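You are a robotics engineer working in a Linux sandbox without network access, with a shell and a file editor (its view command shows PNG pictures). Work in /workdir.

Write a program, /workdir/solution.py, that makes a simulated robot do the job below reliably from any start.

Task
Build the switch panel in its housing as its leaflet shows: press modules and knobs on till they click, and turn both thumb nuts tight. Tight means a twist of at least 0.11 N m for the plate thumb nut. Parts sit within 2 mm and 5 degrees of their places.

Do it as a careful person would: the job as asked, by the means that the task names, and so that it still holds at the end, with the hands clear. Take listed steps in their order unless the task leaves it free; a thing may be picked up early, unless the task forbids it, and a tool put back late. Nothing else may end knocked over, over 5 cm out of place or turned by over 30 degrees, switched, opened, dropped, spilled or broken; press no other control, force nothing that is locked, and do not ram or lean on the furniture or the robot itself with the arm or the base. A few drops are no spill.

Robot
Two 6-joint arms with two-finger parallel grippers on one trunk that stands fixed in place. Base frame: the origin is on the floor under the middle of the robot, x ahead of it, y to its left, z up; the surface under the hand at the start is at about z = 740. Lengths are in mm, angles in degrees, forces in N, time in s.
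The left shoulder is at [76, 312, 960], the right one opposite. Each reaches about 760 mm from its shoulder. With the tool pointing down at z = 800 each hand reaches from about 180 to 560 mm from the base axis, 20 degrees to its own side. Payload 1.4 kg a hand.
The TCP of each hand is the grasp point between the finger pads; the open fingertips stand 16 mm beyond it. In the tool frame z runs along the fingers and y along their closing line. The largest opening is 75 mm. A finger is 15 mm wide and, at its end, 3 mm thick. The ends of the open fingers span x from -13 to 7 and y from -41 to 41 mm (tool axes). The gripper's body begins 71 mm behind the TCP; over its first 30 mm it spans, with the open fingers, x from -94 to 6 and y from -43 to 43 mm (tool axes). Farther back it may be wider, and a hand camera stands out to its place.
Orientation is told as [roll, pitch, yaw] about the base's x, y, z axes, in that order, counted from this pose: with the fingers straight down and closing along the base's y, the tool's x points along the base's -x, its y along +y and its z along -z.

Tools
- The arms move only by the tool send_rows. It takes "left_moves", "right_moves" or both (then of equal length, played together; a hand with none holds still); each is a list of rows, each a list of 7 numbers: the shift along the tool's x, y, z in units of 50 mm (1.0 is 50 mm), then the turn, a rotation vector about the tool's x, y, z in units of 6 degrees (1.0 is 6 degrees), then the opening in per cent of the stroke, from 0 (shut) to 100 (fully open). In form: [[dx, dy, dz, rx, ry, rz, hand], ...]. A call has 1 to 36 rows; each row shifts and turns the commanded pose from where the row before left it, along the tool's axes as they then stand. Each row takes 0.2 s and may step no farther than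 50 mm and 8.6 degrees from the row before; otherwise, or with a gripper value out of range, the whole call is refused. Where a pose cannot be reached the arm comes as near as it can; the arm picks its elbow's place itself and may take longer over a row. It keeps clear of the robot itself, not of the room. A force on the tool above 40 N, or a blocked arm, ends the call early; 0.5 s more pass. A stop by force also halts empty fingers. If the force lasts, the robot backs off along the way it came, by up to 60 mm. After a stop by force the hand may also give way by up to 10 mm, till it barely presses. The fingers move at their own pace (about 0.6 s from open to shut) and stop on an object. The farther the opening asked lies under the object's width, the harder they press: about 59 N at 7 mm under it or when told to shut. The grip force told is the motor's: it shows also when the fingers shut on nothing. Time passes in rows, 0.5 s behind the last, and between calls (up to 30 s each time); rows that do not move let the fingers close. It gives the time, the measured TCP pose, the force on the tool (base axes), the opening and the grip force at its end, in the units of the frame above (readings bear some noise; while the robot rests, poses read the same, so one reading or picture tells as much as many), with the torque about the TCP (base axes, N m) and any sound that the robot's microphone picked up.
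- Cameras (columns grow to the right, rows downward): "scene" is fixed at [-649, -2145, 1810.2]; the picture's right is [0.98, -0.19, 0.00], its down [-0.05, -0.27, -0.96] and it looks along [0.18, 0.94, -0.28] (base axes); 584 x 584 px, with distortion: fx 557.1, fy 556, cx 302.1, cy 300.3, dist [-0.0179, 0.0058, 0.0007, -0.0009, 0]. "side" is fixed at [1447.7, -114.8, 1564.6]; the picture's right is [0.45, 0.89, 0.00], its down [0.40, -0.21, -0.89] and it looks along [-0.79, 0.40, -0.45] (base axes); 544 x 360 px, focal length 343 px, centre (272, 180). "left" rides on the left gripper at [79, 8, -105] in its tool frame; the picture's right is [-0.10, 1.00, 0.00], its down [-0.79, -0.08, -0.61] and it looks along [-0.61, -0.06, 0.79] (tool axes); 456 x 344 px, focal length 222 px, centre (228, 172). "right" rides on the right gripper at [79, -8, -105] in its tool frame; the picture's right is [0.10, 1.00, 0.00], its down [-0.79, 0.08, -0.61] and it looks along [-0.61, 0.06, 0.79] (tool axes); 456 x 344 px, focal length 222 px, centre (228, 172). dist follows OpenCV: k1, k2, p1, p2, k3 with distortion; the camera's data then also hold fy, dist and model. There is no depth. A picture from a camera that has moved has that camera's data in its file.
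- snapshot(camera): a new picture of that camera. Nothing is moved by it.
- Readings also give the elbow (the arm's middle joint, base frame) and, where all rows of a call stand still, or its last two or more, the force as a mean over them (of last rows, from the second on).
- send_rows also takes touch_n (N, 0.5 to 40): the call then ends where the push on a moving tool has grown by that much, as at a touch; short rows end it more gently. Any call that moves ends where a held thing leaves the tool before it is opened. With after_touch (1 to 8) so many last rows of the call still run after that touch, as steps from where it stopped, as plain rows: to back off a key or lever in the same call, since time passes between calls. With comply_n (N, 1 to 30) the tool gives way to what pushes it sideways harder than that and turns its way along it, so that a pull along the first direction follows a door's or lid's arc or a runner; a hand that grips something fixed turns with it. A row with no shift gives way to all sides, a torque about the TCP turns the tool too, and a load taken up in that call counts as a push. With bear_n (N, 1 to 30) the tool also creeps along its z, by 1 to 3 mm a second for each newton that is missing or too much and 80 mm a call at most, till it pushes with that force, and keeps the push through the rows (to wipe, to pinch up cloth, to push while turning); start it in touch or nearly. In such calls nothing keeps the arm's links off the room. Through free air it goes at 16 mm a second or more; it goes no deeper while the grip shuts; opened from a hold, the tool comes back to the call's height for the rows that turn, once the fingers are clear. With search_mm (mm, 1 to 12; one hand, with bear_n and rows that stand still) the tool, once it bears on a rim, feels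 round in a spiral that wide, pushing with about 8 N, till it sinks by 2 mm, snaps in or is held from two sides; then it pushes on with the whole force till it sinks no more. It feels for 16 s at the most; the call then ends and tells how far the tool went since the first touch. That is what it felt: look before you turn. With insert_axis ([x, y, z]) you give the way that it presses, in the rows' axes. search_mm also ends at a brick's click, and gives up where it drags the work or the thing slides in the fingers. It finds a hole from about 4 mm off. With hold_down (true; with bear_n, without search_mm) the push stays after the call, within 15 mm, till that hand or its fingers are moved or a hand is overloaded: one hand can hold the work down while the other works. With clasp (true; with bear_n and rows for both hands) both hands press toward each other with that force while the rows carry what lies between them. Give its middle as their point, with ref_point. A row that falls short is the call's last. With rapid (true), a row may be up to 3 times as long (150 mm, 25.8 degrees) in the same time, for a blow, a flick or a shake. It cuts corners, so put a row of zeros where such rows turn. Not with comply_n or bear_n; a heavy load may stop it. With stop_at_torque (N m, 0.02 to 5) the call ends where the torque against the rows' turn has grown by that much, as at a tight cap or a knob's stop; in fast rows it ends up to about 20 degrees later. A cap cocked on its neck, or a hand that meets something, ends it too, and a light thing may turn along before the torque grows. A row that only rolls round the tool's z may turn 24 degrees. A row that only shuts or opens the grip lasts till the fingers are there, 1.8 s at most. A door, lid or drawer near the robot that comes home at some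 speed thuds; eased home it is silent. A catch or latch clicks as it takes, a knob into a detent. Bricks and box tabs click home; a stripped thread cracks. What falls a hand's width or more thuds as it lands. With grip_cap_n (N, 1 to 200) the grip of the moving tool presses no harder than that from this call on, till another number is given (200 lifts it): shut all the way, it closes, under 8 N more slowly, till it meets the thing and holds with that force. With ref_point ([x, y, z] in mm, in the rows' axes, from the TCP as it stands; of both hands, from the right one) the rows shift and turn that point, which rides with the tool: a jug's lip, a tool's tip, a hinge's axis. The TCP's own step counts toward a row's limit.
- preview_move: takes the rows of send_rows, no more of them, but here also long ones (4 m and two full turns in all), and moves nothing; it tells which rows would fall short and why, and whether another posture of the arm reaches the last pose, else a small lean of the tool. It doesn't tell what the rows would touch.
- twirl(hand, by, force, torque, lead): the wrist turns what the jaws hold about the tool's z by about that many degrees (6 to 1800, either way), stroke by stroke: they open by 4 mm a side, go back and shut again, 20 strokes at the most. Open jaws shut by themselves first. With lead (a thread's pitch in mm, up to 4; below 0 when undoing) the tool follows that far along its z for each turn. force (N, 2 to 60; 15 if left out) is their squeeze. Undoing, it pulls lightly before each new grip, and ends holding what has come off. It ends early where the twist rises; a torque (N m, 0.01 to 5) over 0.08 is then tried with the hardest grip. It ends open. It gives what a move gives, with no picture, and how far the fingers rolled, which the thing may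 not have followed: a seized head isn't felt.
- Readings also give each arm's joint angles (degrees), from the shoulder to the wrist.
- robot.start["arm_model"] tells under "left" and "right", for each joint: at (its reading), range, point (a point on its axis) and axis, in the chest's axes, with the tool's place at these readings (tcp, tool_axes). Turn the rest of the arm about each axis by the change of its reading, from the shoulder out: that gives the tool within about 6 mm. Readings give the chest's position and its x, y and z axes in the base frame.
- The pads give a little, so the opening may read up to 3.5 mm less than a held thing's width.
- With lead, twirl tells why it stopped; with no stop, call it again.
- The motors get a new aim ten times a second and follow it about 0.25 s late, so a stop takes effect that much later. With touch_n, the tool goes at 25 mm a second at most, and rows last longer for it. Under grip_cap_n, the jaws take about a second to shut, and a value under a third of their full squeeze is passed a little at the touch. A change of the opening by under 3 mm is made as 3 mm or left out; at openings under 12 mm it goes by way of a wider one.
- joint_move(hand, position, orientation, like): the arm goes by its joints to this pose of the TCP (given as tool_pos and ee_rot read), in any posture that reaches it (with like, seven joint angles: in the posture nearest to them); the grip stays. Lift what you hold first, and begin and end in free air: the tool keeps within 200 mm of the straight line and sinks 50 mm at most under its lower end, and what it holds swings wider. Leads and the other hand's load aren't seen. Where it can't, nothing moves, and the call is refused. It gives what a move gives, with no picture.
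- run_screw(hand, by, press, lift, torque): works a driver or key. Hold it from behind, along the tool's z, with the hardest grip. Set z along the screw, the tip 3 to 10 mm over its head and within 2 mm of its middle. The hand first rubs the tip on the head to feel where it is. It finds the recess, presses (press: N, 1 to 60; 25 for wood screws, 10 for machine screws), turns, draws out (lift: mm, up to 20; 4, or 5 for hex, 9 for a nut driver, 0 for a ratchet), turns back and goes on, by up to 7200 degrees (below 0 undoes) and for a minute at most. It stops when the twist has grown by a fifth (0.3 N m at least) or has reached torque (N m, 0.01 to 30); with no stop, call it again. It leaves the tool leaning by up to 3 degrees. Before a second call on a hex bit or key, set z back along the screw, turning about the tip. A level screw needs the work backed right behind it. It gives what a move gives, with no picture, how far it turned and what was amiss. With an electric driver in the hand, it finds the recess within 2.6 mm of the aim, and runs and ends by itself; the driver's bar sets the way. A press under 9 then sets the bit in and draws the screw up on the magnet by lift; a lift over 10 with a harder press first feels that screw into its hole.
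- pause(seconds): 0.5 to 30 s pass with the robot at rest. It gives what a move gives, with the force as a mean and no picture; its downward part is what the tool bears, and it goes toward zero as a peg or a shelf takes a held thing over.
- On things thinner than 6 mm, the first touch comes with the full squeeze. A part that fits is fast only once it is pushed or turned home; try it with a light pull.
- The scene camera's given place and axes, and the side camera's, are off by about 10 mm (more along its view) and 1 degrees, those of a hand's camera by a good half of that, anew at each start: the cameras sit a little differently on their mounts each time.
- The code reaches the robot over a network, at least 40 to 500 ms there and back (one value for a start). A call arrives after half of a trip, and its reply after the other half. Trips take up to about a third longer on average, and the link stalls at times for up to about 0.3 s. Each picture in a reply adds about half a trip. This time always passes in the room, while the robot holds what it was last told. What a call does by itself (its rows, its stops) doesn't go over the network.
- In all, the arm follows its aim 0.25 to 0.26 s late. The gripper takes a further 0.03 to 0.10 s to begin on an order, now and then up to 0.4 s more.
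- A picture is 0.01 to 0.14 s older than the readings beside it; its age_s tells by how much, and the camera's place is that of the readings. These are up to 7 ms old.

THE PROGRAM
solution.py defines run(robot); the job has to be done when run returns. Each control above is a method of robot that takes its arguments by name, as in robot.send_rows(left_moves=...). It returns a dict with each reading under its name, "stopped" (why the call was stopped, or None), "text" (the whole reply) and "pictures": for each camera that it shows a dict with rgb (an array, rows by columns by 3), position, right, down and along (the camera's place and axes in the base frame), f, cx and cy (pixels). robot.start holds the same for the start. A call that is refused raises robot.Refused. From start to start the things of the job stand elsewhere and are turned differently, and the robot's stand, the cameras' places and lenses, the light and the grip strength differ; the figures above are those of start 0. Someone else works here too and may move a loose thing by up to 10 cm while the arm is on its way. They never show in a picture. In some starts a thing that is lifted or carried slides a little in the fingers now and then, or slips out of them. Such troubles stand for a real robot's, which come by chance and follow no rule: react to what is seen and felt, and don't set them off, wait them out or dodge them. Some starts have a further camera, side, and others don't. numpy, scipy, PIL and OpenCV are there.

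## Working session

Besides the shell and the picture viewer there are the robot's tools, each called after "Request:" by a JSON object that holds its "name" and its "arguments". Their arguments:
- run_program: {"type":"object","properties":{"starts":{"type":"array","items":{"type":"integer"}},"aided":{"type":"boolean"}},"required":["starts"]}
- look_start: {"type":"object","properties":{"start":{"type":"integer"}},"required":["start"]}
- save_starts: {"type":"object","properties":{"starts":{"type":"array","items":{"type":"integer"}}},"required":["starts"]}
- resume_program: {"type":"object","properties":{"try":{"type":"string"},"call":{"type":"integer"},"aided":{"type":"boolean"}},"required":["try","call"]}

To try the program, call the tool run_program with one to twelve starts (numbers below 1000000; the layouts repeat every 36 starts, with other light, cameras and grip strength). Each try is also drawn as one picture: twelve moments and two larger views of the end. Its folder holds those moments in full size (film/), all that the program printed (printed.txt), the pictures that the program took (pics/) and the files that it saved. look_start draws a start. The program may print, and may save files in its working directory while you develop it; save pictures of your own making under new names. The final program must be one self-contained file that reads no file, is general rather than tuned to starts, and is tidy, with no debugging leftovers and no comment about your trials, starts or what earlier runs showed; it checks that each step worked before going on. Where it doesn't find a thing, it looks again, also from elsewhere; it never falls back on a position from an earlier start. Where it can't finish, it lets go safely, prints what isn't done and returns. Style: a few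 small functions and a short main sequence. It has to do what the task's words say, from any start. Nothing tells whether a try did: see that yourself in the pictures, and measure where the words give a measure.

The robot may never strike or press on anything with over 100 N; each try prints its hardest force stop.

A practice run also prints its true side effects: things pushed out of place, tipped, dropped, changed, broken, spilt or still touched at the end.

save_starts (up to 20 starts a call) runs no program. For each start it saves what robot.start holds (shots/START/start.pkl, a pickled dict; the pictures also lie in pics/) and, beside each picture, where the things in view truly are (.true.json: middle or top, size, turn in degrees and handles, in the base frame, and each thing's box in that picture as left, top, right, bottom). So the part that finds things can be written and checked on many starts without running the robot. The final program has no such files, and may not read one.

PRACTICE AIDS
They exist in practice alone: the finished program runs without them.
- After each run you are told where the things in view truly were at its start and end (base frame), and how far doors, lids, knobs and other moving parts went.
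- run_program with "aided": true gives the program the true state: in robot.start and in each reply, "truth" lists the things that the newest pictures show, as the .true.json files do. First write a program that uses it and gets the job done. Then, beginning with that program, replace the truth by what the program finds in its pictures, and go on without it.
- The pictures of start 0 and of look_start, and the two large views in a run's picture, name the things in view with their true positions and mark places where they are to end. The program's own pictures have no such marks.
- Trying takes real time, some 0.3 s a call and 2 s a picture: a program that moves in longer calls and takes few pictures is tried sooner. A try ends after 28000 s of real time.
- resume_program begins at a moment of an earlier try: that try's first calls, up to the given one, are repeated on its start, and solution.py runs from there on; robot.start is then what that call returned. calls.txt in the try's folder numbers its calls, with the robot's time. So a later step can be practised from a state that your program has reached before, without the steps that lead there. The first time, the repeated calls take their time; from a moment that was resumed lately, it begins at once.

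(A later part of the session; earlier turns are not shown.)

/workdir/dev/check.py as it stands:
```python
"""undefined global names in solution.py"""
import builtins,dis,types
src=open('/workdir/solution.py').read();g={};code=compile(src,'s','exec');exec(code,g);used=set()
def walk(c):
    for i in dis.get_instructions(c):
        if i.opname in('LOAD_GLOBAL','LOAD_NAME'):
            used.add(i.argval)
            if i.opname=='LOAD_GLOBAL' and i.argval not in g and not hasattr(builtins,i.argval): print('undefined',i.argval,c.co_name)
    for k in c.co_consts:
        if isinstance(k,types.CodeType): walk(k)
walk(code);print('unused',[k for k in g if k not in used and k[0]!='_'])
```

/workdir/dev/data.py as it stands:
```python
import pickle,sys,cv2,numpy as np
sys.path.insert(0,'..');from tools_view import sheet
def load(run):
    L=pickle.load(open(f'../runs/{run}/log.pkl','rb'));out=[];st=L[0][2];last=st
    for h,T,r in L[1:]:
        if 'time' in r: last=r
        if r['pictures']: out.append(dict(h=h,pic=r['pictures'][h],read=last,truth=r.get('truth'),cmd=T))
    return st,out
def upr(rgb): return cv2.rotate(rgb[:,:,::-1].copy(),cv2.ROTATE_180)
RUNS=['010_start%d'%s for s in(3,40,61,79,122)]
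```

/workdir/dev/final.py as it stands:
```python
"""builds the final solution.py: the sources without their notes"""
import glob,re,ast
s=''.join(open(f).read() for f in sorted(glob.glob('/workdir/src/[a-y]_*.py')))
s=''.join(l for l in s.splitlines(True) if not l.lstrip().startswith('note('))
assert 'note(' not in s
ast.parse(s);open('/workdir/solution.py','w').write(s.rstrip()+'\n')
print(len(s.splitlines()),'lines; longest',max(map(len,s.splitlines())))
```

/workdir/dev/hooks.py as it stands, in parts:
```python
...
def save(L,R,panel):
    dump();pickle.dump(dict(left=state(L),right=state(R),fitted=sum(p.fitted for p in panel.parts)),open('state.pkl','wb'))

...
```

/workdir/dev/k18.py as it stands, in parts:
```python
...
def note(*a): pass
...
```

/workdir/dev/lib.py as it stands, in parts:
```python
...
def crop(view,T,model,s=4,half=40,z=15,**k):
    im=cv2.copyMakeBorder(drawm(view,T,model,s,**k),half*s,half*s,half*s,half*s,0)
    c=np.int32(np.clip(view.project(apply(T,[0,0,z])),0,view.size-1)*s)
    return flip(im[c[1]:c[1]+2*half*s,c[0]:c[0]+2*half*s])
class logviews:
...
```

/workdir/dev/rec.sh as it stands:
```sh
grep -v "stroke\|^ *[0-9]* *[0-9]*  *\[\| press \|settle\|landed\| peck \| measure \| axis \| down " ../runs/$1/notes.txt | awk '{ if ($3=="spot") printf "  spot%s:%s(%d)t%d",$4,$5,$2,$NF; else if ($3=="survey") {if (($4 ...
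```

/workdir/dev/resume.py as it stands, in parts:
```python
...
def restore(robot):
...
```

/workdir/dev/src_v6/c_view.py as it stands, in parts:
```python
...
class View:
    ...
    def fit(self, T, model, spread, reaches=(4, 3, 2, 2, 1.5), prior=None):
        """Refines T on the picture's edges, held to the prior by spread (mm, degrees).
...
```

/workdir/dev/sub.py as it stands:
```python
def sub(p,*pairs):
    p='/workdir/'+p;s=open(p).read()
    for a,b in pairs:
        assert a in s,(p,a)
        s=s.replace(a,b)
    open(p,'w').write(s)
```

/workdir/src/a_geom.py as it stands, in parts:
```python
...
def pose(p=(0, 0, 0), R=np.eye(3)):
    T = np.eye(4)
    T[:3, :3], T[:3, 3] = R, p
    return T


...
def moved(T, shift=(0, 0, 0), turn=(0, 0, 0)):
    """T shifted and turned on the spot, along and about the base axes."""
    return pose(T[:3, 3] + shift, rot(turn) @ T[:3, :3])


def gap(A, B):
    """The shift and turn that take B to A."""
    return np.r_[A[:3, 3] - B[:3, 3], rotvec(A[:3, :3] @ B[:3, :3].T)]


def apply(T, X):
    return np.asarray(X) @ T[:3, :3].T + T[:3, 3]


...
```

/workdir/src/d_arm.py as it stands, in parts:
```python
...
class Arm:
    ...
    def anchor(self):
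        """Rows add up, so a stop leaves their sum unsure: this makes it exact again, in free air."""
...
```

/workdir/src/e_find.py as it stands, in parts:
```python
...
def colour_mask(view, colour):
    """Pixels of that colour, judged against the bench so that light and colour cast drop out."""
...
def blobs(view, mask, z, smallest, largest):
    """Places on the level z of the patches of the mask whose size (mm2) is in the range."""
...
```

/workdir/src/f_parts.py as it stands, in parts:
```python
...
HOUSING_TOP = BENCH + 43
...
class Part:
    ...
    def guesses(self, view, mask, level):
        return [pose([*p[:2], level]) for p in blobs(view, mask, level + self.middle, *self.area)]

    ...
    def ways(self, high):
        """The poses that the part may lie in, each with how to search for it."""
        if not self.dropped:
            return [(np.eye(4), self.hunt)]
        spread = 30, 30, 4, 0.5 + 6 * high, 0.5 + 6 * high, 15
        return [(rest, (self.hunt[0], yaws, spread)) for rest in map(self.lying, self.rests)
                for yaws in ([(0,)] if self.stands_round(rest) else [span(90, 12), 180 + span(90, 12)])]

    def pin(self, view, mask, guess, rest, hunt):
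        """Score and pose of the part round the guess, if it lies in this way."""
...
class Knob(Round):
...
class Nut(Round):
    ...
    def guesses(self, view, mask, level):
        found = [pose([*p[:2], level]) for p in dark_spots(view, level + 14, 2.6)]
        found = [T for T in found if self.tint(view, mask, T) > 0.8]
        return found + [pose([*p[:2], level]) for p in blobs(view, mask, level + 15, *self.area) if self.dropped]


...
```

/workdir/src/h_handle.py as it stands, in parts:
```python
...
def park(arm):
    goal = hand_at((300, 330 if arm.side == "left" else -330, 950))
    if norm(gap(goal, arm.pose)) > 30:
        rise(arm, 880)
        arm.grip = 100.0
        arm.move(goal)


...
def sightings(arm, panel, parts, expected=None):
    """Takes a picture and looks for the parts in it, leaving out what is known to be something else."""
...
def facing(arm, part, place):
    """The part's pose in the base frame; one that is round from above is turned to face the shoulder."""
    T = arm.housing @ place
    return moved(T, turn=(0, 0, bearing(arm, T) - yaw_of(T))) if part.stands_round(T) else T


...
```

View /workdir/v/a.png

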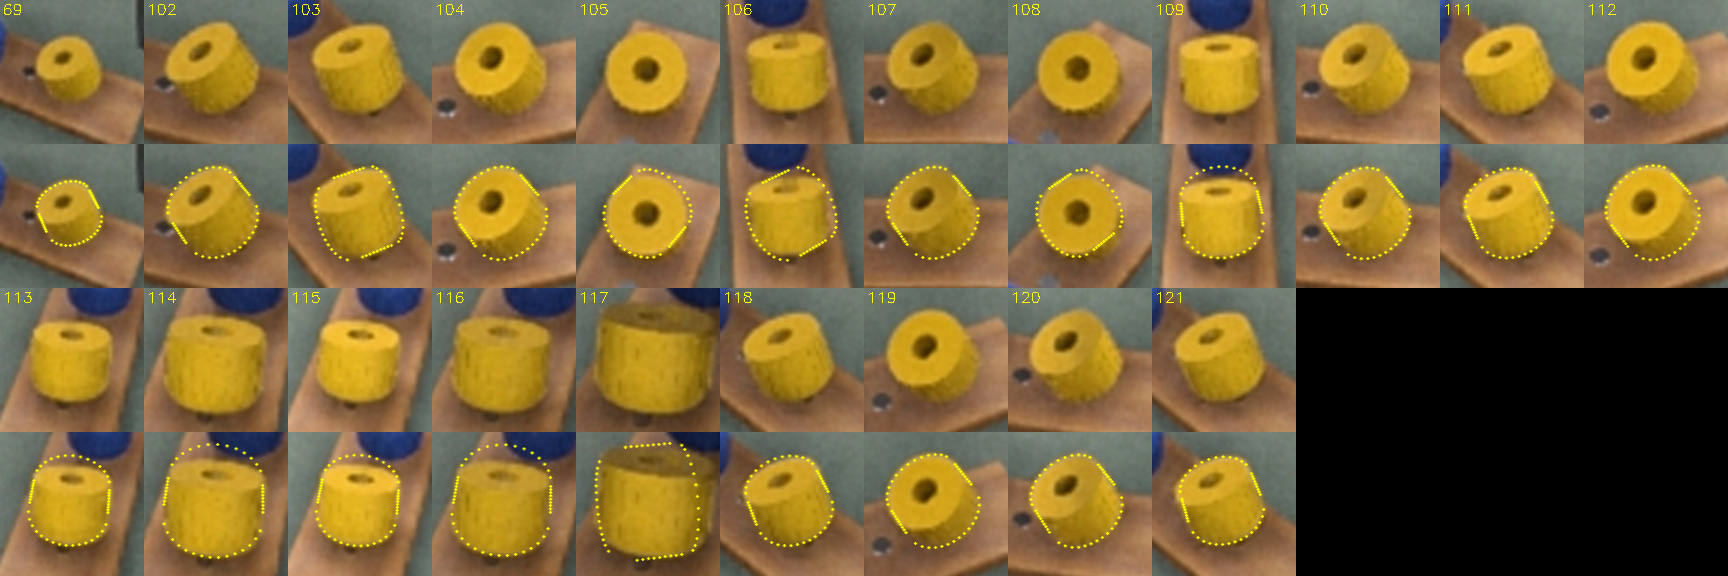

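```bash
cd /workdir/dev; for d in ../runs/0[2-4]*; do n=$(grep -c SLIPPED $d/notes.txt 2>/dev/null); m=$(grep -c "SLID" $d/notes.txt 2>/dev/null); f=$(grep -c "=====" $d/notes.txt 2>/dev/null); if [ "$n" != "0" -o "$m" != "0" ]; then echo $d slipped $n slid $m fits $f; grep -B3 SLIPPED $d/notes.txt | cut -c1-140 | head -12; fi; done; ls -d ../runs/* | wc -l; python final.py; python check.py; wc ../solution.py
```

```text
../runs/025_start140 slipped slid fits
../runs/031_start1010 slipped 1 slid 0 fits 2
  82  15 settle 1
  84  15 shut left 20.00
  87  15 STOP stopped in row 7 (left hand): the held thing left the tool; the commanded pose is now the measured one [0. 0.2 0. ]
  90  15 SLIPPED
../runs/032_start1014 slipped slid fits
../runs/034_start1042 slipped slid fits
../runs/036_start1015 slipped 1 slid 0 fits 7
 716  92 spot 0 0.36 [0. -0. -0.5 0. -0. 0.3] 85.00
 716  92 settle 0
 721  92 shut left 47.20
 723  92 SLIPPED
../runs/036_start1018 slipped 0 slid 2 fits 7
../runs/038_start1018 slipped 0 slid 3 fits 4
../runs/039_start2019 slipped 0 slid 4 fits 12
../runs/039_start2022 slipped 1 slid 0 fits 13
 306  34 spot 0 0.37 [-0.7 -0.3 -0.2 -0. 0. -0.5] 0.11
 311  34 settle 2
 314  34 shut left 20.00
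 314  34 SLIPPED
../runs/041_start2048 slipped 1 slid 0 fits 10
 783  88 spot 8 0.19 [-0.8 -0.7 -0.8 -0. -0. -0.1] 0.17
 785  88 settle 1
 787  88 shut left 17.20
 787  88 SLIPPED
92
1441 lines; longest 132
unused ['run']
 1441  8833 64673 ../solution.pygrep: ../runs/025_start140/notes.txt: No such file or directory
grep: ../runs/032_start1014/notes.txt: No such file or directory
grep: ../runs/034_start1042/notes.txt: No such file or directory
```

```bash
cd /workdir/src; cat d_arm.py g_setup.py; cat ../dev/final.py
```

```text
# ---------------------------------------------------------------- arms

class Arm:
    """One arm, steered in joint space so that friction and softness can be allowed for."""

    JOINTS = [0, 1, 3, 4, 5, 6]
    STIFFNESS = np.array([80, 80, 80, 10, 10, 10]) * 1000 * np.pi / 180    # N mm a degree
    PLAY = np.array([0.17, 0, 0, 0, 0.1, 0.08])
    SCATTER = np.array([0.12, 0.2, 0.45, 0.22, 0.14, 0.08])

    def __init__(self, robot, side):
        start = robot.start
        model, chest = start["arm_model"][side], pose(start["chest position"], np.transpose(start["chest axes"]))
        self.robot, self.side = robot, side
        self.zero, self.limits = np.array(model["at"])[self.JOINTS], np.array(model["range"])[self.JOINTS]
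        self.limits[0, 1] = 63    # farther in, the trunk is in the way
        self.points = apply(chest, model["point"])[self.JOINTS]
        self.axes = (model["axis"] @ chest[:3, :3].T)[self.JOINTS]
        self.axes /= norm(self.axes, axis=1)[:, None]
        self.home = chest @ pose(model["tcp"], Rotation.from_matrix(np.transpose(model["tool_axes"])).as_matrix())
        self.offset, self.link = np.zeros(6), self.zero.copy()
        self.band, self.centre = np.array([0.33, 1.3, 0.6, 0.7, 0.65, 0.6]), np.zeros(6)
        self.heading, self.grip, self.heard = np.zeros(6), 100.0, set()
        self.housing, self.held, self.weight, self.bumps = None, None, 0, 0
        self.read(start)
        self.aim, self.command = self.q.copy(), self.read_pose
        self.told_mount = self.mount = inv(self.read_pose) @ self.camera_pose(start["pictures"][side])

    @staticmethod
    def camera_pose(picture):
        return pose(picture["position"], np.transpose([picture["right"], picture["down"], picture["along"]]))

    def chain(self, q, at=(0, 0, 0)):
        """Tool pose at the joint angles q, and the Jacobian of its point `at` (per degree)."""
        M, axes, points = np.eye(4), [], []
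        for axis, point, R in zip(self.axes, self.points, rot(self.axes * (q - self.zero)[:, None])):
            axes.append(M[:3, :3] @ axis)
            points.append(apply(M, point))
            M = M @ pose(point - R @ point, R)
        T = M @ self.home
        return T, np.vstack([np.radians(np.cross(axes, apply(T, at) - points)).T, np.transpose(axes)])

    def solve(self, T, q, elbow=0):
        """Joint angles near q, the elbow bent that much at least, for the tool pose T, and their miss."""
        weight = np.array([1, 1, 1, 3, 3, 3])
        for _ in range(40):
            F, J = self.chain(q)
            e, J = gap(T, F) * weight, J * weight[:, None]
            if norm(e) < 0.02:
                break
            step = np.linalg.solve(J.T @ J + 0.01 * np.eye(6), J.T @ e)
            q = np.clip(q + step * min(1, 15 / np.abs(step).max()), *self.limits.T)
            q[2] = max(q[2], elbow)
        return q, norm(e)

    def reaches(self, T, elbow=28):
        q, short = self.solve(T, self.zero, elbow)
        return short < 0.1 and (np.abs((q - self.offset)[:, None] - self.limits) > 5).all()

    def read(self, reply):
        def get(name):
            return np.array(reply[f"{self.side}_{name}"], float)
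        R = Rotation.from_euler("xyz", get("ee_rot"), degrees=True).as_matrix() @ DOWN
        self.read_pose = pose(get("tool_pos"), R)
        self.width, self.force, self.moment = float(get("grip_width")), get("wrist_force"), get("moment")
        self.reply = reply
        self.heard.update(re.findall(r"\w+", " ".join(re.findall(r"heard: (.*)", reply["text"]))))
        self.place(self.read_pose, get("joint angles")[self.JOINTS])

    def place(self, read_pose, near):
        self.q = self.solve(read_pose, near)[0]
        self.link = np.clip(self.link, self.q - self.PLAY, self.q + self.PLAY)

    @property
    def angles(self):
        return self.link + self.offset

    @property
    def pose(self):
        return self.chain(self.angles)[0]

    def look(self):
        picture = self.robot.snapshot(camera=self.side)["pictures"][self.side]
        self.place(self.camera_pose(picture) @ inv(self.told_mount), self.q)
        return View(picture, self.pose @ self.mount, self.mount, self.width)

    def send(self, aims, rest=2, step=16, **options):
        """Plays a list of joint aims as rows no longer than step."""
        rows, aims = [], list(aims)
        while aims:
            T = self.chain(aims[0])[0]
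            D = inv(self.command) @ T
            row = np.r_[D[:3, 3] / 50, rotvec(D[:3, :3]) / 6]
            if norm(row[:3]) > step / 50 or norm(row[3:]) > 1.38:
                aims.insert(0, (self.aim + aims[0]) / 2)
            else:
                rows.append([*map(float, row), self.grip])
                self.aim, self.command = aims.pop(0), T
        rows += [[0.0] * 6 + [self.grip]] * rest
        for k in range(0, len(rows), 36):
            self.read(self.robot.send_rows(**{f"{self.side}_moves": rows[k:k + 36]}, **options))
            if self.reply["stopped"]:
                self.aim, self.command = self.q.copy(), self.read_pose
                if self.held is not None and "left the tool" in self.reply["stopped"]:
                    raise Slipped
                self.bumps += "force" in self.reply["stopped"]
                if self.bumps > 4:
                    self.bumps = 0
                    raise Failed(f"the {self.side} hand keeps meeting something")
                return False
            if "out of reach" in self.reply["text"]:
                self.anchor()
                return False
        return True

    def anchor(self):
        """Rows add up, so a stop leaves their sum unsure: this makes it exact again, in free air."""
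        angles = Rotation.from_matrix(self.command[:3, :3] @ DOWN).as_euler("xyz", degrees=True)
        try:
            self.read(self.robot.joint_move(hand=self.side, position=self.command[:3, 3].tolist(),
                                            orientation=angles.tolist(), like=self.reply[f"{self.side}_joint angles"]))
        except self.robot.Refused:
            self.aim, self.command = self.q.copy(), self.read_pose

    def aim_for(self, angles, heading):
        """The aim that brings the joints to these true angles when they come this way."""
        lag = (self.centre + heading * self.band) * self.burden(angles) + heading * self.PLAY
        return angles - self.offset + lag + self.load(angles, (0, 0, self.weight))

    def burden(self, angles):
        """The factor on each joint's friction: the shoulder's grows with the reach."""
        reach = norm(self.chain(angles)[0][:2, 3] - self.points[0, :2])
        return np.array([1, (reach + 130) / 630, 1, 1, 1, 1])

    def learn(self, stuck=0):
        """Updates the friction band of the joints that were just driven."""
        lag = (self.aim - self.q - self.load(self.q, (0, 0, self.weight))) / self.burden(self.q)
        miss = lag - self.centre - self.heading * (self.band - 0.25 * stuck)
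        miss = np.clip(miss, -0.8, 0.8) * (np.abs(self.heading) > 0.9)
        self.centre = np.clip(self.centre + 0.22 * miss, -2, 2)
        self.band = np.clip(self.band + 0.18 * miss * self.heading, 0.1, 2)

    def move(self, *goals, step=35, turn=6, rest=4, push=None):
        """Moves the tool along straight lines through the goals; in touch, with a push (N) downward."""
        aims, A, q = [], self.pose, self.angles
        if norm(gap(goals[0], A)[3:]) > 100:
            goals = (hand_at((A[:3, 3] + goals[0][:3, 3]) / 2, 0, 10), *goals)
        for B in goals:
            d = gap(B, A)
            n = int(max(norm(d[:3]) / step, norm(d[3:]) / turn)) + 1
            for k in range(1, n + 1):
                new = self.solve(moved(A, d[:3] * k / n, d[3:] * k / n), q, 22)[0]
                self.heading = np.clip(self.heading + (new - q) / 0.15, -1, 1)
                aims.append(self.aim_for(new, self.heading) + self.load(new, (0, 0, -(push or 0))))
                q = new
            A = B
        done = self.send(aims, rest, min(step + 20, 47))
        if done and push is None and rest > 1:
            self.learn()
        return done

    def jaws(self, width, **options):
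        """Sets the opening (mm) and waits for the fingers."""
        self.grip = float(np.clip(width / 0.75, 0, 100))
        self.send([], 5, **options)

    def load(self, angles, force, at=(0, 0, 0), torque=(0, 0, 0)):
        """How far the aims must lie beyond the joints to exert this force (N) and torque (N mm)."""
        J = self.chain(angles, at)[1]
        return (np.degrees(J[:3]).T @ force + J[3:].T @ torque) / self.STIFFNESS

    def error(self, goal, at, landing):
        """How far the tool's point `at` is from the goal, and its Jacobian.

        For a landing, the errors are those left once the shoulder alone has made up the height.
        """
        T, J = self.chain(self.angles, at)
        shear = np.eye(6)
        if landing:
            shear[[0, 1, 3, 4, 5], 2] = -J[[0, 1, 3, 4, 5], 1] / J[2, 1]
        return shear @ gap(goal @ pose(at), T @ pose(at)), shear @ J

    def nudge(self, e, J):
        """One correction of the error, by the few joints that promise to leave the least of it."""
        options = []
        for used in grid(*[(False, True)] * 6)[1:]:
            step = np.zeros(6)
            step[used] = np.linalg.lstsq(J[:, used], e, rcond=None)[0]
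            left = e - J @ step
            cost = left @ left + 0.4 * np.sum((J * self.SCATTER * used) ** 2)
            options.append((cost + 100 * (np.abs(left).max() > 0.85), step))
        step = min(options, key=lambda o: o[0])[1]
        self.heading = np.where(step != 0, np.sign(step), 0.5 * np.sign(self.heading))
        before = self.q
        done = self.send([self.aim_for(self.angles + step, self.heading)], 3)
        if done:
            self.learn(np.abs(self.q - before) < 0.25 * np.abs(step))
        return done

    def settle(self, goal, tolerance=(1, 1, 2, 1.5, 2, 1.5), at=(0, 0, 0), height=0, tries=12):
        """Corrects until the tool's point `at` is at the goal, or that high over a landing on it."""
        for _ in range(tries):
            e, J = self.error(goal, at, height > 0)
            e[2] += height
            if (np.abs(e) < tolerance).all() or not self.nudge(e / tolerance, J / np.c_[list(tolerance)]):
                return

    def land(self, goal, at, depth):
        """Lowers the tool's point by the shoulder alone, aiming this deep. Returns the aim."""
        e, J = self.error(goal, at, True)
        q, self.heading = self.angles, np.array([0.0, 1, 0, 0, 0, 0])
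        q[1] += (e[2] - depth) / J[2, 1]
        self.send([self.aim_for(q, self.heading)], 2)
        return self.aim


# ---------------------------------------------------------------- calibration

def find_mount(arm):
    """Finds where the camera really sits, from the open fingers in its picture."""
    def model(eye):
        return finger_edges(arm.width)
    told, best = inv(arm.told_mount), 0
    for lean in (25, -10, 40):
        view = View(arm.robot.snapshot(camera=arm.side)["pictures"][arm.side], np.eye(4))
        T = view.sweep(told, model, grid(span(16, 1), span(16, 1), span(24, 1.5)), blur=2)[0]
        T, share, _ = view.fit(T, model, (10, 10, 10, 0.4, 0.4, 0.4), (3, 2, 2, 1.5), told)
        note("mount", share)
        if share > best:
            arm.mount, best = inv(T), share
        if best > 0.7:
            return
        arm.move(hand_at(arm.pose[:3, 3], 0, lean))


def fit_offsets(arm, sightings, housing):
    """Joint offsets, and the housing's pose, that agree with all sightings of the housing."""
    def errors(x):
        H = upright([x[6], x[7], HOUSING_TOP], x[8])
        gaps = [gap(arm.chain(q + x[:6])[0] @ seen, H) * [1, 1, 1, 3, 3, 3] for q, seen in sightings]
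        return np.r_[np.concatenate(gaps), x[:6] / [0.3, 1, 1, 3, 1, 3]]
    x = least_squares(errors, np.r_[arm.offset, housing[:2, 3], yaw_of(housing)], loss="soft_l1").x
    arm.offset = x[:6]
    return upright([x[6], x[7], HOUSING_TOP], x[8])


def calibrate(arm, panel):
    """Finds the housing and, from several sides of it, how far the readings are off."""
    s, sightings, housing = (1 if arm.side == "left" else -1), [], None
    find_mount(arm)

    def sight(guess, reach, yaws):
        view = arm.look()
        score, T = pin_down(view, guess, panel, reach, yaws, (60, 60, 30, 6, 6, 6))
        if score > 0.8:
            sightings.append((arm.link.copy(), inv(arm.pose) @ T))
            return fit_offsets(arm, sightings, T)
        return housing

    for x, y, yaw in ((440, 110, -25), (400, 20, -10), (470, 200, -20), (460, 0, -40)):
        if housing is None:
            arm.move(hand_at((x, s * y, 920), s * yaw, 18), rest=4)
            housing = sight(pose(arm.pose[:3, 3] * [1, 1, 0] + [*rot([0, 0, s * yaw])[:2, 0] * 150, HOUSING_TOP]),
                            (110, 110, 15), span(8, 4))
    if housing is None:
        raise Failed("the housing was not found")
    for x, y, z, yaw, lean in ((-70, 50, 100, -55, 25), (-70, 10, 90, -15, 28), (-60, 40, 80, 5, 38), (-30, 20, 70, -20, 42)):
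        goal = hand_at(apply(housing, (x, s * y, z)), s * yaw, lean)
        while not arm.reaches(goal):
            goal = moved(goal, (-10, s * 5, 0))
        arm.move(goal, rest=4)
        housing = sight(housing, (10, 10, 6), (0,))
    arm.housing = housing
    note("calibrated", arm.side, len(sightings), arm.offset, housing[:3, 3], yaw_of(housing))


"""builds the final solution.py: the sources without their notes"""
import glob,re,ast
s=''.join(open(f).read() for f in sorted(glob.glob('/workdir/src/[a-y]_*.py')))
s=''.join(l for l in s.splitlines(True) if not l.lstrip().startswith('note('))
assert 'note(' not in s
ast.parse(s);open('/workdir/solution.py','w').write(s.rstrip()+'\n')
print(len(s.splitlines()),'lines; longest',max(map(len,s.splitlines())))
```

```bash
cd /workdir/dev; cat lib.py | head -40; cat resume.py m2.py; cp -r ../src src_v7; cat > n9.py <<'E'
from lib import *
V=logviews('045_start2032');p=Knob('black');p.dropped=True;ims=[]
for k in (137,138,139,140,141,142,143,144,145,146,147,148,149,150,151,152,153,165):
    v=V[k];H=v.d['housing'];mask=colour_mask(v,'black');out=''
    for level in (HOUSING_TOP+2,HOUSING_TOP+14):
        f=[]
        for g in p.guesses(v,mask,level):
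            if norm(gap(g,H@pose((16,2,0)))[:2])<30:
                f+=[p.pin(v,mask,g,*w) for w in p.ways(True)]
        if f:
            s,T=max(f,key=lambda o:o[0]);out+=' | %.2f %s %s'%(s,apply(inv(H)@T,(0,0,9)).round(1),T[:3,2].round(1))
    print(k,out)
    T=H@pose((16,2,22));ims.append(crop(v,T,lambda e:p(e)[:0],3,40,5))
cv2.imwrite('../v/a.png',np.vstack([np.hstack(ims[i:i+6]) for i in range(0,len(ims),6)]))
E
python n9.py
```

```text
import glob,pickle,sys,time
for f in sorted(glob.glob('/workdir/src/[a-y]_*.py')): exec(compile(open(f).read(),f,'exec'))
from data import *
np.set_printoptions(precision=2,suppress=True,linewidth=190)
def drawm(view,T,model,s=2,col=(0,255,255),out=None,mask=False):
    if out is None:
        im=np.uint8(view.rgb[:,:,::-1]).copy()
        if mask: im[view.hidden>0]=im[view.hidden>0]//2+np.uint8([60,0,60])
        out=cv2.resize(im,None,fx=s,fy=s,interpolation=cv2.INTER_CUBIC)
    if T is not None:
      for p in view.project(apply(T,view.edges_of(T,model)[:,:3])):
        if np.abs(p).max()<2000: cv2.circle(out,tuple(np.int32(((p+0.5)*s-0.5)*16)),14,col,-1,16,4)
    return out
def flip(im): return cv2.rotate(im,cv2.ROTATE_180)
def crop(view,T,model,s=4,half=40,z=15,**k):
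    im=cv2.copyMakeBorder(drawm(view,T,model,s,**k),half*s,half*s,half*s,half*s,0)
    c=np.int32(np.clip(view.project(apply(T,[0,0,z])),0,view.size-1)*s)
    return flip(im[c[1]:c[1]+2*half*s,c[0]:c[0]+2*half*s])
class logviews:
    def __init__(self,run): self.L=[d for d in pickle.load(open(f'../runs/{run}/log.pkl','rb')) if isinstance(d,dict) and 'rgb' in d]
    def __len__(self): return len(self.L)
    def __getitem__(self,k):
        if isinstance(k,slice): return [self[i] for i in range(*k.indices(len(self)))]
        d=self.L[k];v=View(dict(rgb=d['rgb'],f=222.4,cx=228,cy=172),d['cam'],d['mount'],d['width']);v.d=d;v.tool=d['cam']@inv(d['mount']);return v
def bundle(items,make,p0,psd,spread,its=5,reach=2):
    """items: [view,T,extra]; make(p,extra)->model(eye); returns p"""
    p=np.array(p0,float);m=len(p);T0=[i[1] for i in items]
    for it in range(its):
        N=m+6*len(items);A=np.zeros((N,N));b=np.zeros(N);res=[]
        for i,(v,T,x) in enumerate(items):
            eye=apply(inv(T),v.cam[:3,3]);E,vis=make(p,x,eye);n,off,sh=v.match(T,E,reach);ok=~np.isnan(off)&vis;uv=v.project(apply(T,E[:,:3]))
            def f(z):
                E2=make(p+z[:m],x,eye)[0]
                return ((v.project(apply(moved(T,z[m:m+3],z[m+3:]),E2[:,:3]))-uv)*n).sum(1)[ok] if len(E2)==len(E) else np.zeros(ok.sum())
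            J=np.array([f(e*1e-4)/1e-4 for e in np.eye(m+6)]).T;r=off[ok];w=1/(1+(r/.4)**2)/.4**2;k=np.r_[0:m,m+6*i:m+6+6*i]
            A[np.ix_(k,k)]+=J.T@(J*w[:,None]);b[k]+=J.T@(w*r);res.append(np.median(np.abs(r)))
            pw=1/np.array(spread)**2;A[k[m:],k[m:]]+=pw;g=gap(T0[i],T);b[k[m:]]+=pw*g
        pw=1/np.array(psd)**2;A[:m,:m]+=np.diag(pw);b[:m]+=pw*(p0-p)
        x=np.linalg.solve(A,b);p+=x[:m]
        for i,z in enumerate(items): z[1]=moved(z[1],x[m+6*i:m+3+6*i],x[m+3+6*i:m+6+6*i])
"""usage: resume.py run experiment.py [n fitted] -> solution.py with that run's saved state; prints the call to resume at"""
import sys,base64,glob,pickle
run,exp=sys.argv[1:3];n=sys.argv[3] if len(sys.argv)>3 else ''
raw=open(f'/workdir/runs/{run}/state{n}.pkl','rb').read();blob=base64.b64encode(raw).decode()
src=''.join(open(f).read() for f in sorted(glob.glob('/workdir/src/[a-y]_*.py')))+open('/workdir/dev/hooks.py').read()
src+=f'''
import base64
STATE=pickle.loads(base64.b64decode("{blob}"))
def restore(robot):
    arms=[]
    for side in ('left','right'):
        a=Arm.__new__(Arm);a.weight=a.bumps=0;a.__dict__.update(STATE[side]);a.robot,a.side,a.heard=robot,side,set();a.read(robot.start);arms.append(a)
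    panel=Panel()
    for p in panel.parts[:STATE.get('fitted',6)]: p.fitted=True
    for p,(place,score) in zip(panel.parts,STATE.get('places',[])): p.place,p.score=place,score
    panel.stands=[pose((-135,y,-35)) for y in (-50,-95,-140,-192,-244)]+[pose((30,-215,-31))]
    return arms+[panel]
'''
open('/workdir/solution.py','w').write(src+open(exp).read())
t=pickle.loads(raw).get('time',1e9)
print([l for l in open(f'/workdir/runs/{run}/calls.txt') if 'send_rows' in l and float(l.split()[1])<t+.4][-1])
def run(robot):
    *arms,panel=restore(robot)
    try:
        for part in panel.parts:
            if not part.fitted:
                fit(arms, panel, part)
                checkpoint(arms, panel)
    except Failed as problem:
        print("Not done:", problem)
    finally:
        save(*arms, panel)
    for arm in arms:
        park(arm)
137 
138  | 0.54 [28.8 15.2 13.2] [ 0.  -0.1  1. ] | 0.71 [11.6  1.6 22. ] [ 0.4 -0.  -0.9]
139 
140  | 0.68 [37.8 19.1 11.5] [-0.1 -0.1  1. ] | 0.73 [11.3 -1.1 22. ] [ 0.5 -0.  -0.9]
141 
142 
143 
144  | 0.74 [14.5  6.7 22.1] [-0.1  1.   0. ]
145  | 0.71 [19.7 -1.5 14.8] [ 0.4  0.  -0.9] | 0.75 [12.2  2.7 21. ] [ 0.3 -0.  -0.9]
146 
147 
148  | 0.64 [25.7  0.7 15.8] [0. 0. 1.] | 0.61 [17.7  3.5 22.2] [ 0.1 -0.   1. ]
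149 
150 
151  | 0.76 [12.8  8.2 24. ] [-0.1  1.   0. ]
152  | 0.58 [30.6  0.   8.1] [ 0.  -0.1 -1. ] | 0.64 [ 7.5  6.  24.1] [ 0.3 -0.  -1. ]
153 
165  | 0.82 [21.  -1.3 14.3] [ 0.4 -0.  -0.9] | 0.71 [17.6  0.7 21.3] [ 0. -0.  1.]
```

View /workdir/v/a.png

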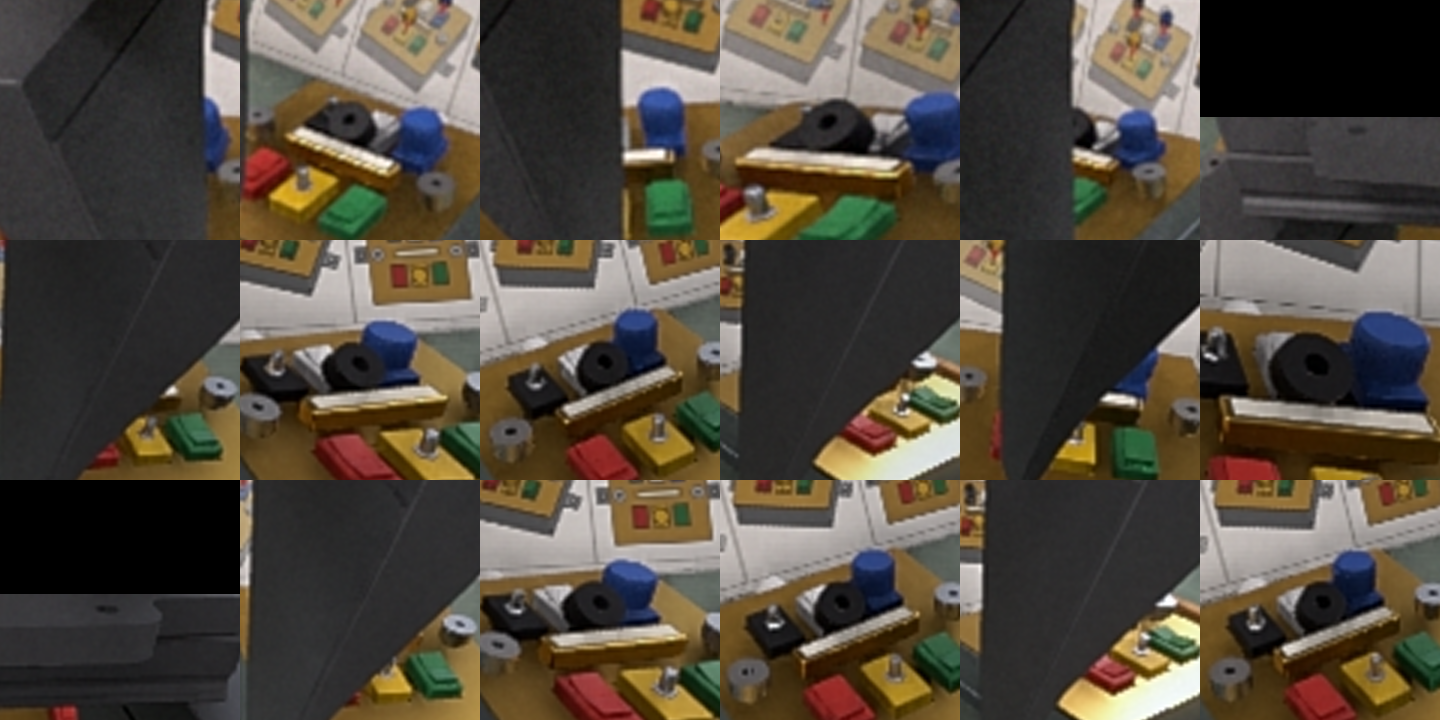

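```bash
cd /workdir/dev; cat sub.py; cat > /tmp/ed.py <<'E'
import sys;sys.path.insert(0,'/workdir/dev')
from sub import sub
sub('f_parts','''    def guesses(self, view, mask, level):
        return [pose([*p[:2], level]) for p in blobs(view, mask, level + self.middle''','''    @property
    def propped(self):
        """Whether it was missed so often that it may lean on something, on none of its faces."""
        return len(self.misses) > 6 and bool(self.across)

    def guesses(self, view, mask, level):
        return [pose([*p[:2], level]) for p in blobs(view, mask, level + self.middle''')
sub('h_handle','''    Shaded between the fingers it may not show; then the last sighting stands.
    """
    T = facing(arm, part, part.place)
    score, place = sightings(arm, panel, [part], T)[0]
''','''    Shaded between the fingers it may not show; then the last sighting stands.
    Of a propped part, only the middle is followed.
    """
    T, middle = facing(arm, part, part.place), pose((0, 0, part.middle))
    score, place = sightings(arm, panel, [part], T)[0]
    if part.propped:
        place = moved(part.place, gap(place @ middle, part.place @ middle)[:3])
''')
sub('h_handle','2.5 if part.is_round else 5.5):','10 if part.propped else 2.5 if part.is_round else 5.5):')
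E
python /tmp/ed.py; diff -r src_v7 ../src; cat > m6.py <<'E'
def run(robot):
    *arms,panel=restore(robot)
    for arm in arms:
        arm.aim,arm.command,arm.grip=arm.q.copy(),arm.read_pose,100.;arm.anchor()
    for p in panel.parts: p.fitted=p.name not in ('yellow knob','black knob')
    part=panel.knobs[0];part.dropped=True;part.place=pose((-135,-240,-35))
    try:
        fit(arms, panel, part)
    except Failed as problem:
        note("Not done:", problem)
    finally:
        save(*arms, panel)
    for arm in arms:
        park(arm)
E
python resume.py 045_start2032 m6.py; tail -2 ../runs/045_start2032/calls.txt | cut -c1-200
```

```text
def sub(p,*pairs):
    p='/workdir/'+p;s=open(p).read()
    for a,b in pairs:
        assert a in s,(p,a)
        s=s.replace(a,b)
    open(p,'w').write(s)
1391 3141.3 s send_rows

1390 3138.1 s snapshot
1391 3141.3 s send_rowsTraceback (most recent call last):
  File "/tmp/ed.py", line 3, in <module>
    sub('f_parts','''    def guesses(self, view, mask, level):
    ~~~^^^^^^^^^^^^^^^^^^^^^^^^^^^^^^^^^^^^^^^^^^^^^^^^^^^^^^^
            return [pose([*p[:2], level]) for p in blobs(view, mask, level + self.middle''','''    @property
            ^^^^^^^^^^^^^^^^^^^^^^^^^^^^^^^^^^^^^^^^^^^^^^^^^^^^^^^^^^^^^^^^^^^^^^^^^^^^^^^^^^^^^^^^^^^^^^^^
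    ...<4 lines>...
        def guesses(self, view, mask, level):
        ^^^^^^^^^^^^^^^^^^^^^^^^^^^^^^^^^^^^^
            return [pose([*p[:2], level]) for p in blobs(view, mask, level + self.middle''')
            ^^^^^^^^^^^^^^^^^^^^^^^^^^^^^^^^^^^^^^^^^^^^^^^^^^^^^^^^^^^^^^^^^^^^^^^^^^^^^^^^
  File "/workdir/dev/sub.py", line 2, in sub
    p='/workdir/'+p;s=open(p).read()
                      ~~~~^^^
FileNotFoundError: [Errno 2] No such file or directory: '/workdir/f_parts'
```

```bash
cd /workdir/dev; sed -i "s/^from sub import sub/from sub import sub as S\ndef sub(p,a,b): S('src\/'+p+'.py',(a,b))/" /tmp/ed.py; python /tmp/ed.py; diff -r src_v7 ../src; python resume.py 045_start2032 m6.py
```

```text
diff -r src_v7/f_parts.py ../src/f_parts.py
41a42,46
>     @property
>     def propped(self):
>         """Whether it was missed so often that it may lean on something, on none of its faces."""
>         return len(self.misses) > 6 and bool(self.across)
> 
diff -r src_v7/h_handle.py ../src/h_handle.py
214a215
>     Of a propped part, only the middle is followed.
216c217
<     T = facing(arm, part, part.place)
---
>     T, middle = facing(arm, part, part.place), pose((0, 0, part.middle))
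217a219,220
>     if part.propped:
>         place = moved(part.place, gap(place @ middle, part.place @ middle)[:3])
314c317
<             if take(grasp, panel, part, 2.5 if part.is_round else 5.5):
---
>             if take(grasp, panel, part, 10 if part.propped else 2.5 if part.is_round else 5.5):
1391 3141.3 s send_rows
```

Request:
{"name": "resume_program", "arguments": {"try": "045_start2032", "call": 1391}}

```text
start 2032: the program ran to its end; ended at 3853 s after 395 calls; force stops 0; side effects: none; picture: runs/046_start2032/film.png
truly, at the start (base frame, mm): brass cover plate middle [590.0, -185.0, 760.0], turned -90.0 degrees; black dimmer module middle [636.0, 266.0, 764.0], turned -102.0 degrees; white switch module middle [461.0, 319.0, 760.0], turned -116.0 degrees; blue dimmer module middle [369.0, 105.0, 764.0], turned -92.0 degrees; red switch module middle [552.0, 275.0, 760.0], turned -79.0 degrees; yellow dimmer module middle [571.0, 177.0, 764.0], turned -89.0 degrees; green switch module middle [403.0, 153.0, 760.0], turned -83.0 degrees; plate thumb nut middle [425.0, -6.0, 755.0], turned -90.0 degrees; plate thumb nut middle [414.0, -53.0, 755.0], turned -93.0 degrees; black dimmer knob middle [425.0, -110.0, 756.0], turned -90.0 degrees; blue dimmer knob middle [425.0, -162.0, 756.0], turned -90.0 degrees; yellow dimmer knob middle [423.0, -228.0, 756.0], turned -85.0 degrees
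truly, at the end (base frame, mm): brass cover plate middle [560.0, 30.0, 792.0], turned -89.0 degrees; black dimmer module middle [594.0, 61.0, 783.0], turned -90.0 degrees; white switch module middle [594.0, 30.0, 779.0], turned -90.0 degrees; blue dimmer module middle [594.0, -1.0, 783.0], turned -90.0 degrees; red switch module middle [526.0, 61.0, 779.0], turned -90.0 degrees; yellow dimmer knob middle [346.0, -322.0, 749.0], turned -55.0 degrees; copper lock lever middle [415.0, -530.0, 757.0], turned -90.0 degrees; black lock lever middle [470.0, -530.0, 757.0], turned -90.0 degrees; brass lock lever middle [525.0, -530.0, 757.0], turned -90.0 degrees; dead bolt middle [600.0, -506.0, 748.0], turned -90.0 degrees; latch bolt middle [661.0, -525.0, 748.0], turned -90.0 degrees
```

```bash
cd /workdir/dev; sh rec.sh 046_start2032 | cut -c1-330 | head -150
```

```text
   0  -1 ===== yellow knob  [sv0 0.19 [-132.8 -234.9 -24.6] t84]  [sv4 0.35 [-130. -229.5 -29.1] t84]
3166   4 righting right 23 84.78 39.12 lean 55.00 -> [358.8 -326.3 740. ] 0.00 -5.00  spot40:0.09(5)t84
3177   5 NOGRASP [-92.1 -206.1 -41.4] 84.84  [sv6 0.10 [-129.6 -235. -29.8] t84]  [sv10 0.15 [-130.6 -229.6 -28.7] t84]
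3244  18 righting right 23 84.79 37.54 lean 55.00 -> [358.8 -326.3 740. ] 0.00 -5.00  spot40:0.13(19)t84  [sv30 0.05 [-132.8 -233.5 -24.7] t84]  [sv34 0.08 [-131.9 -229.2 -26.9] t84]
3363  42 righting right 17 84.78 42.65 lean 10.00 -> [366.3 -317.9 752. ] 85.00 85.00  spot40:0.03(43)t84
3375  43 righting right 23 84.91 -13.21 lean 10.00 -> [374.5 -327.6 752. ] 85.00 -5.00  spot40:0.26(44)t84
3383  44 righting right 17 84.81 19.78 lean 10.00 -> [366.3 -317.9 752. ] 85.00 85.00  spot40:0.19(45)t85
3392  45 righting right 23 85.21 -115.15 lean 10.00 -> [356.6 -326.1 752. ] 85.00 175.00  spot40:0.21(46)t85  spot23:0.19(47)t85  spot8:0.16(48)t85
3423  48 shut right 23.20
3443  48 righting right 23 85.12 -5.84 lean 30.00 -> [370.7 -327.3 741. ] 5.00 -5.00  spot40:0.23(49)t179
3452  49 righting left 23 179.78 179.38 lean 50.00 -> [348.8 194.8 754.8] 100.12 -20.36
3463  49 STOP None [-4. 12. 1.7]
3463  49 REACH
3466  49 righting left 23 179.78 179.38 lean 50.00 -> [348.8 194.8 754.8] 100.12 -20.36
3470  49 STOP None [-4.6 12.8 0.2]
3470  49 REACH  [sv60 0.04 [-232.1 -360.6 -35.6] t85]  [sv64 0.17 [195.7 -126.2 -33.1] t84]
3571  72 NOGRASP [195.7 -126.2 -33.1] 84.87  [sv73 0.04 [-232.1 -359.8 -33.5] t85]  [sv75 0.11 [168.1 -160.1 -33. t85]
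3632  85 NOGRASP [168.1 -160.1 -33. ] 85.20  [sv86 0.03 [-233. -355.2 -27.6] t179]  [sv90 0.03 [-232.5 -353.7 -29.5] t179]  [sv91 0.04 [-235.6 -354.7 -30.3] t179]
3692  98 righting right 23 179.78 -0.52 lean 0.00 -> [363.8 -326.7 757. ] 180.00 -35.00  spot40:0.30(99)t179  spot23:0.29(100)t179  spot8:0.22(101)t179
3718 101 shut right 22.80
3732 101 righting left 23 179.78 144.37 lean 50.00 -> [350.4 194.2 754.8] 99.89 -20.36
3745 101 STOP None [-5.2 18.2 3.6]
3745 101 REACH
3747 101 righting left 23 179.78 144.37 lean 50.00 -> [350.4 194.2 754.8] 99.89 -20.36  spot40:0.29(102)t179
3754 102 STOP None [-6.4 27.5 -2.1]
3754 102 REACH
3754 102 righting right 23 179.81 179.86 lean 50.00 -> [367.7 -327. 754.8] 99.88 -4.64
3758 102 STOP None [9.2 -9.4 -5.8]
3758 102 REACH
3760 102 STOP None [10.3 -9.6 -6.1]
3760 102 REACH
3762 102 STOP None [-0.5 -10.1 2.7]
3762 102 REACH
3764 102 STOP None [1.4 -11. 1.8]
3764 102 REACH
3765 102 STOP None [10.4 -8.7 -5.9]
3765 102 REACH
3767 103 STOP None [9.4 -10.4 -6.5]
3767 103 REACH
3770 104 STOP None [9.4 -10.2 -5.2]
3770 104 REACH
3772 105 STOP None [10.3 -11.2 -6.9]
3772 105 REACH
3774 106 STOP None [9.6 -10.5 -5.1]
3774 106 REACH
3777 107 STOP None [9.9 -9.9 -5.9]
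3777 107 REACH
3778 107 STOP None [8.5 -9.1 -5.7]
3778 107 REACH
3780 107 STOP None [0.1 -9.3 3.5]
3780 107 REACH
3782 108 STOP None [1.3 -8.6 2.8]
3782 108 REACH
3784 109 STOP None [0.8 -8.8 4. ]
3784 109 REACH
3786 110 STOP None [0.4 -9. 4.8]
3786 110 REACH
3789 111 STOP None [0.5 -8.8 3.2]
3789 111 REACH
3791 112 STOP None [7.5 -6.7 -5.8]
3791 112 REACH
3792 112 STOP None [7.4 -5.9 -6.1]
3792 112 REACH
3794 112 STOP None [1.1 -8.7 4.6]
3794 112 REACH  [sv113 0.04 [-220.2 -349.8 -31.1] t179]
3796 113 STOP None [0.7 -8.6 3.6]
3796 113 REACH  [sv114 0.05 [-220.5 -349.9 -30.7] t179]
3799 114 STOP None [0.7 -8.6 5.2]
3799 114 REACH
3801 115 STOP None [-0.2 -8.7 4.7]
3801 115 REACH
3804 116 STOP None [0.9 -8.3 4.5]
3804 116 REACH
3806 117 STOP None [0.4 -8.8 5. ]
3806 117 REACH
3809 118 STOP None [0.6 -8.8 3.7]
3809 118 REACH
3810 118 STOP None [6.5 -4.1 -6.5]
3810 118 REACH
3813 119 STOP None [5.8 -2.3 -6.6]
3813 119 REACH
3815 120 STOP None [6.3 -3.6 -6.8]
3815 120 REACH
3818 121 STOP None [6. -2.3 -7.6]
3818 121 REACH
3820 122 STOP None [6.2 -2.3 -6. ]
3820 122 REACH
3823 123 STOP None [6.7 -1.9 -7.5]
3823 123 REACH
3825 124 STOP None [5.6 -1.9 -6.7]
3825 124 REACH
3825 125 righting left 23 179.78 -0.52 lean 45.00 -> [355.8 192.3 757.1] 179.62 -20.00
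3830 125 STOP None [0.1 -8.9 4.3]
3830 125 REACH
3832 125 STOP None [5.6 -0.5 -7. ]
3832 125 REACH
3832 125 righting left 23 179.78 -0.52 lean 45.00 -> [355.8 192.3 757.1] 179.62 -20.00
3835 125 STOP None [0.6 -8.3 5.5]
3835 125 REACH
3837 125 STOP None [7.1 -6.4 -5.6]
3837 125 REACH
3837 125 righting left 23 179.78 -0.52 lean 45.00 -> [355.8 192.3 757.1] 179.62 -20.00
3840 125 STOP None [0.5 -7.5 5.3]
3840 125 REACH
3842 125 STOP None [7.9 -4.9 -5.6]
3842 125 REACH
3842 125 righting left 23 179.78 -0.52 lean 45.00 -> [355.8 192.3 757.1] 179.62 -20.00
3845 125 STOP None [0.6 -8.1 5.1]
3845 125 REACH
3847 125 STOP None [3.7 3.2 -7.9]
3847 125 REACH
3847 125 Not done: the yellow knob could not be picked up
```

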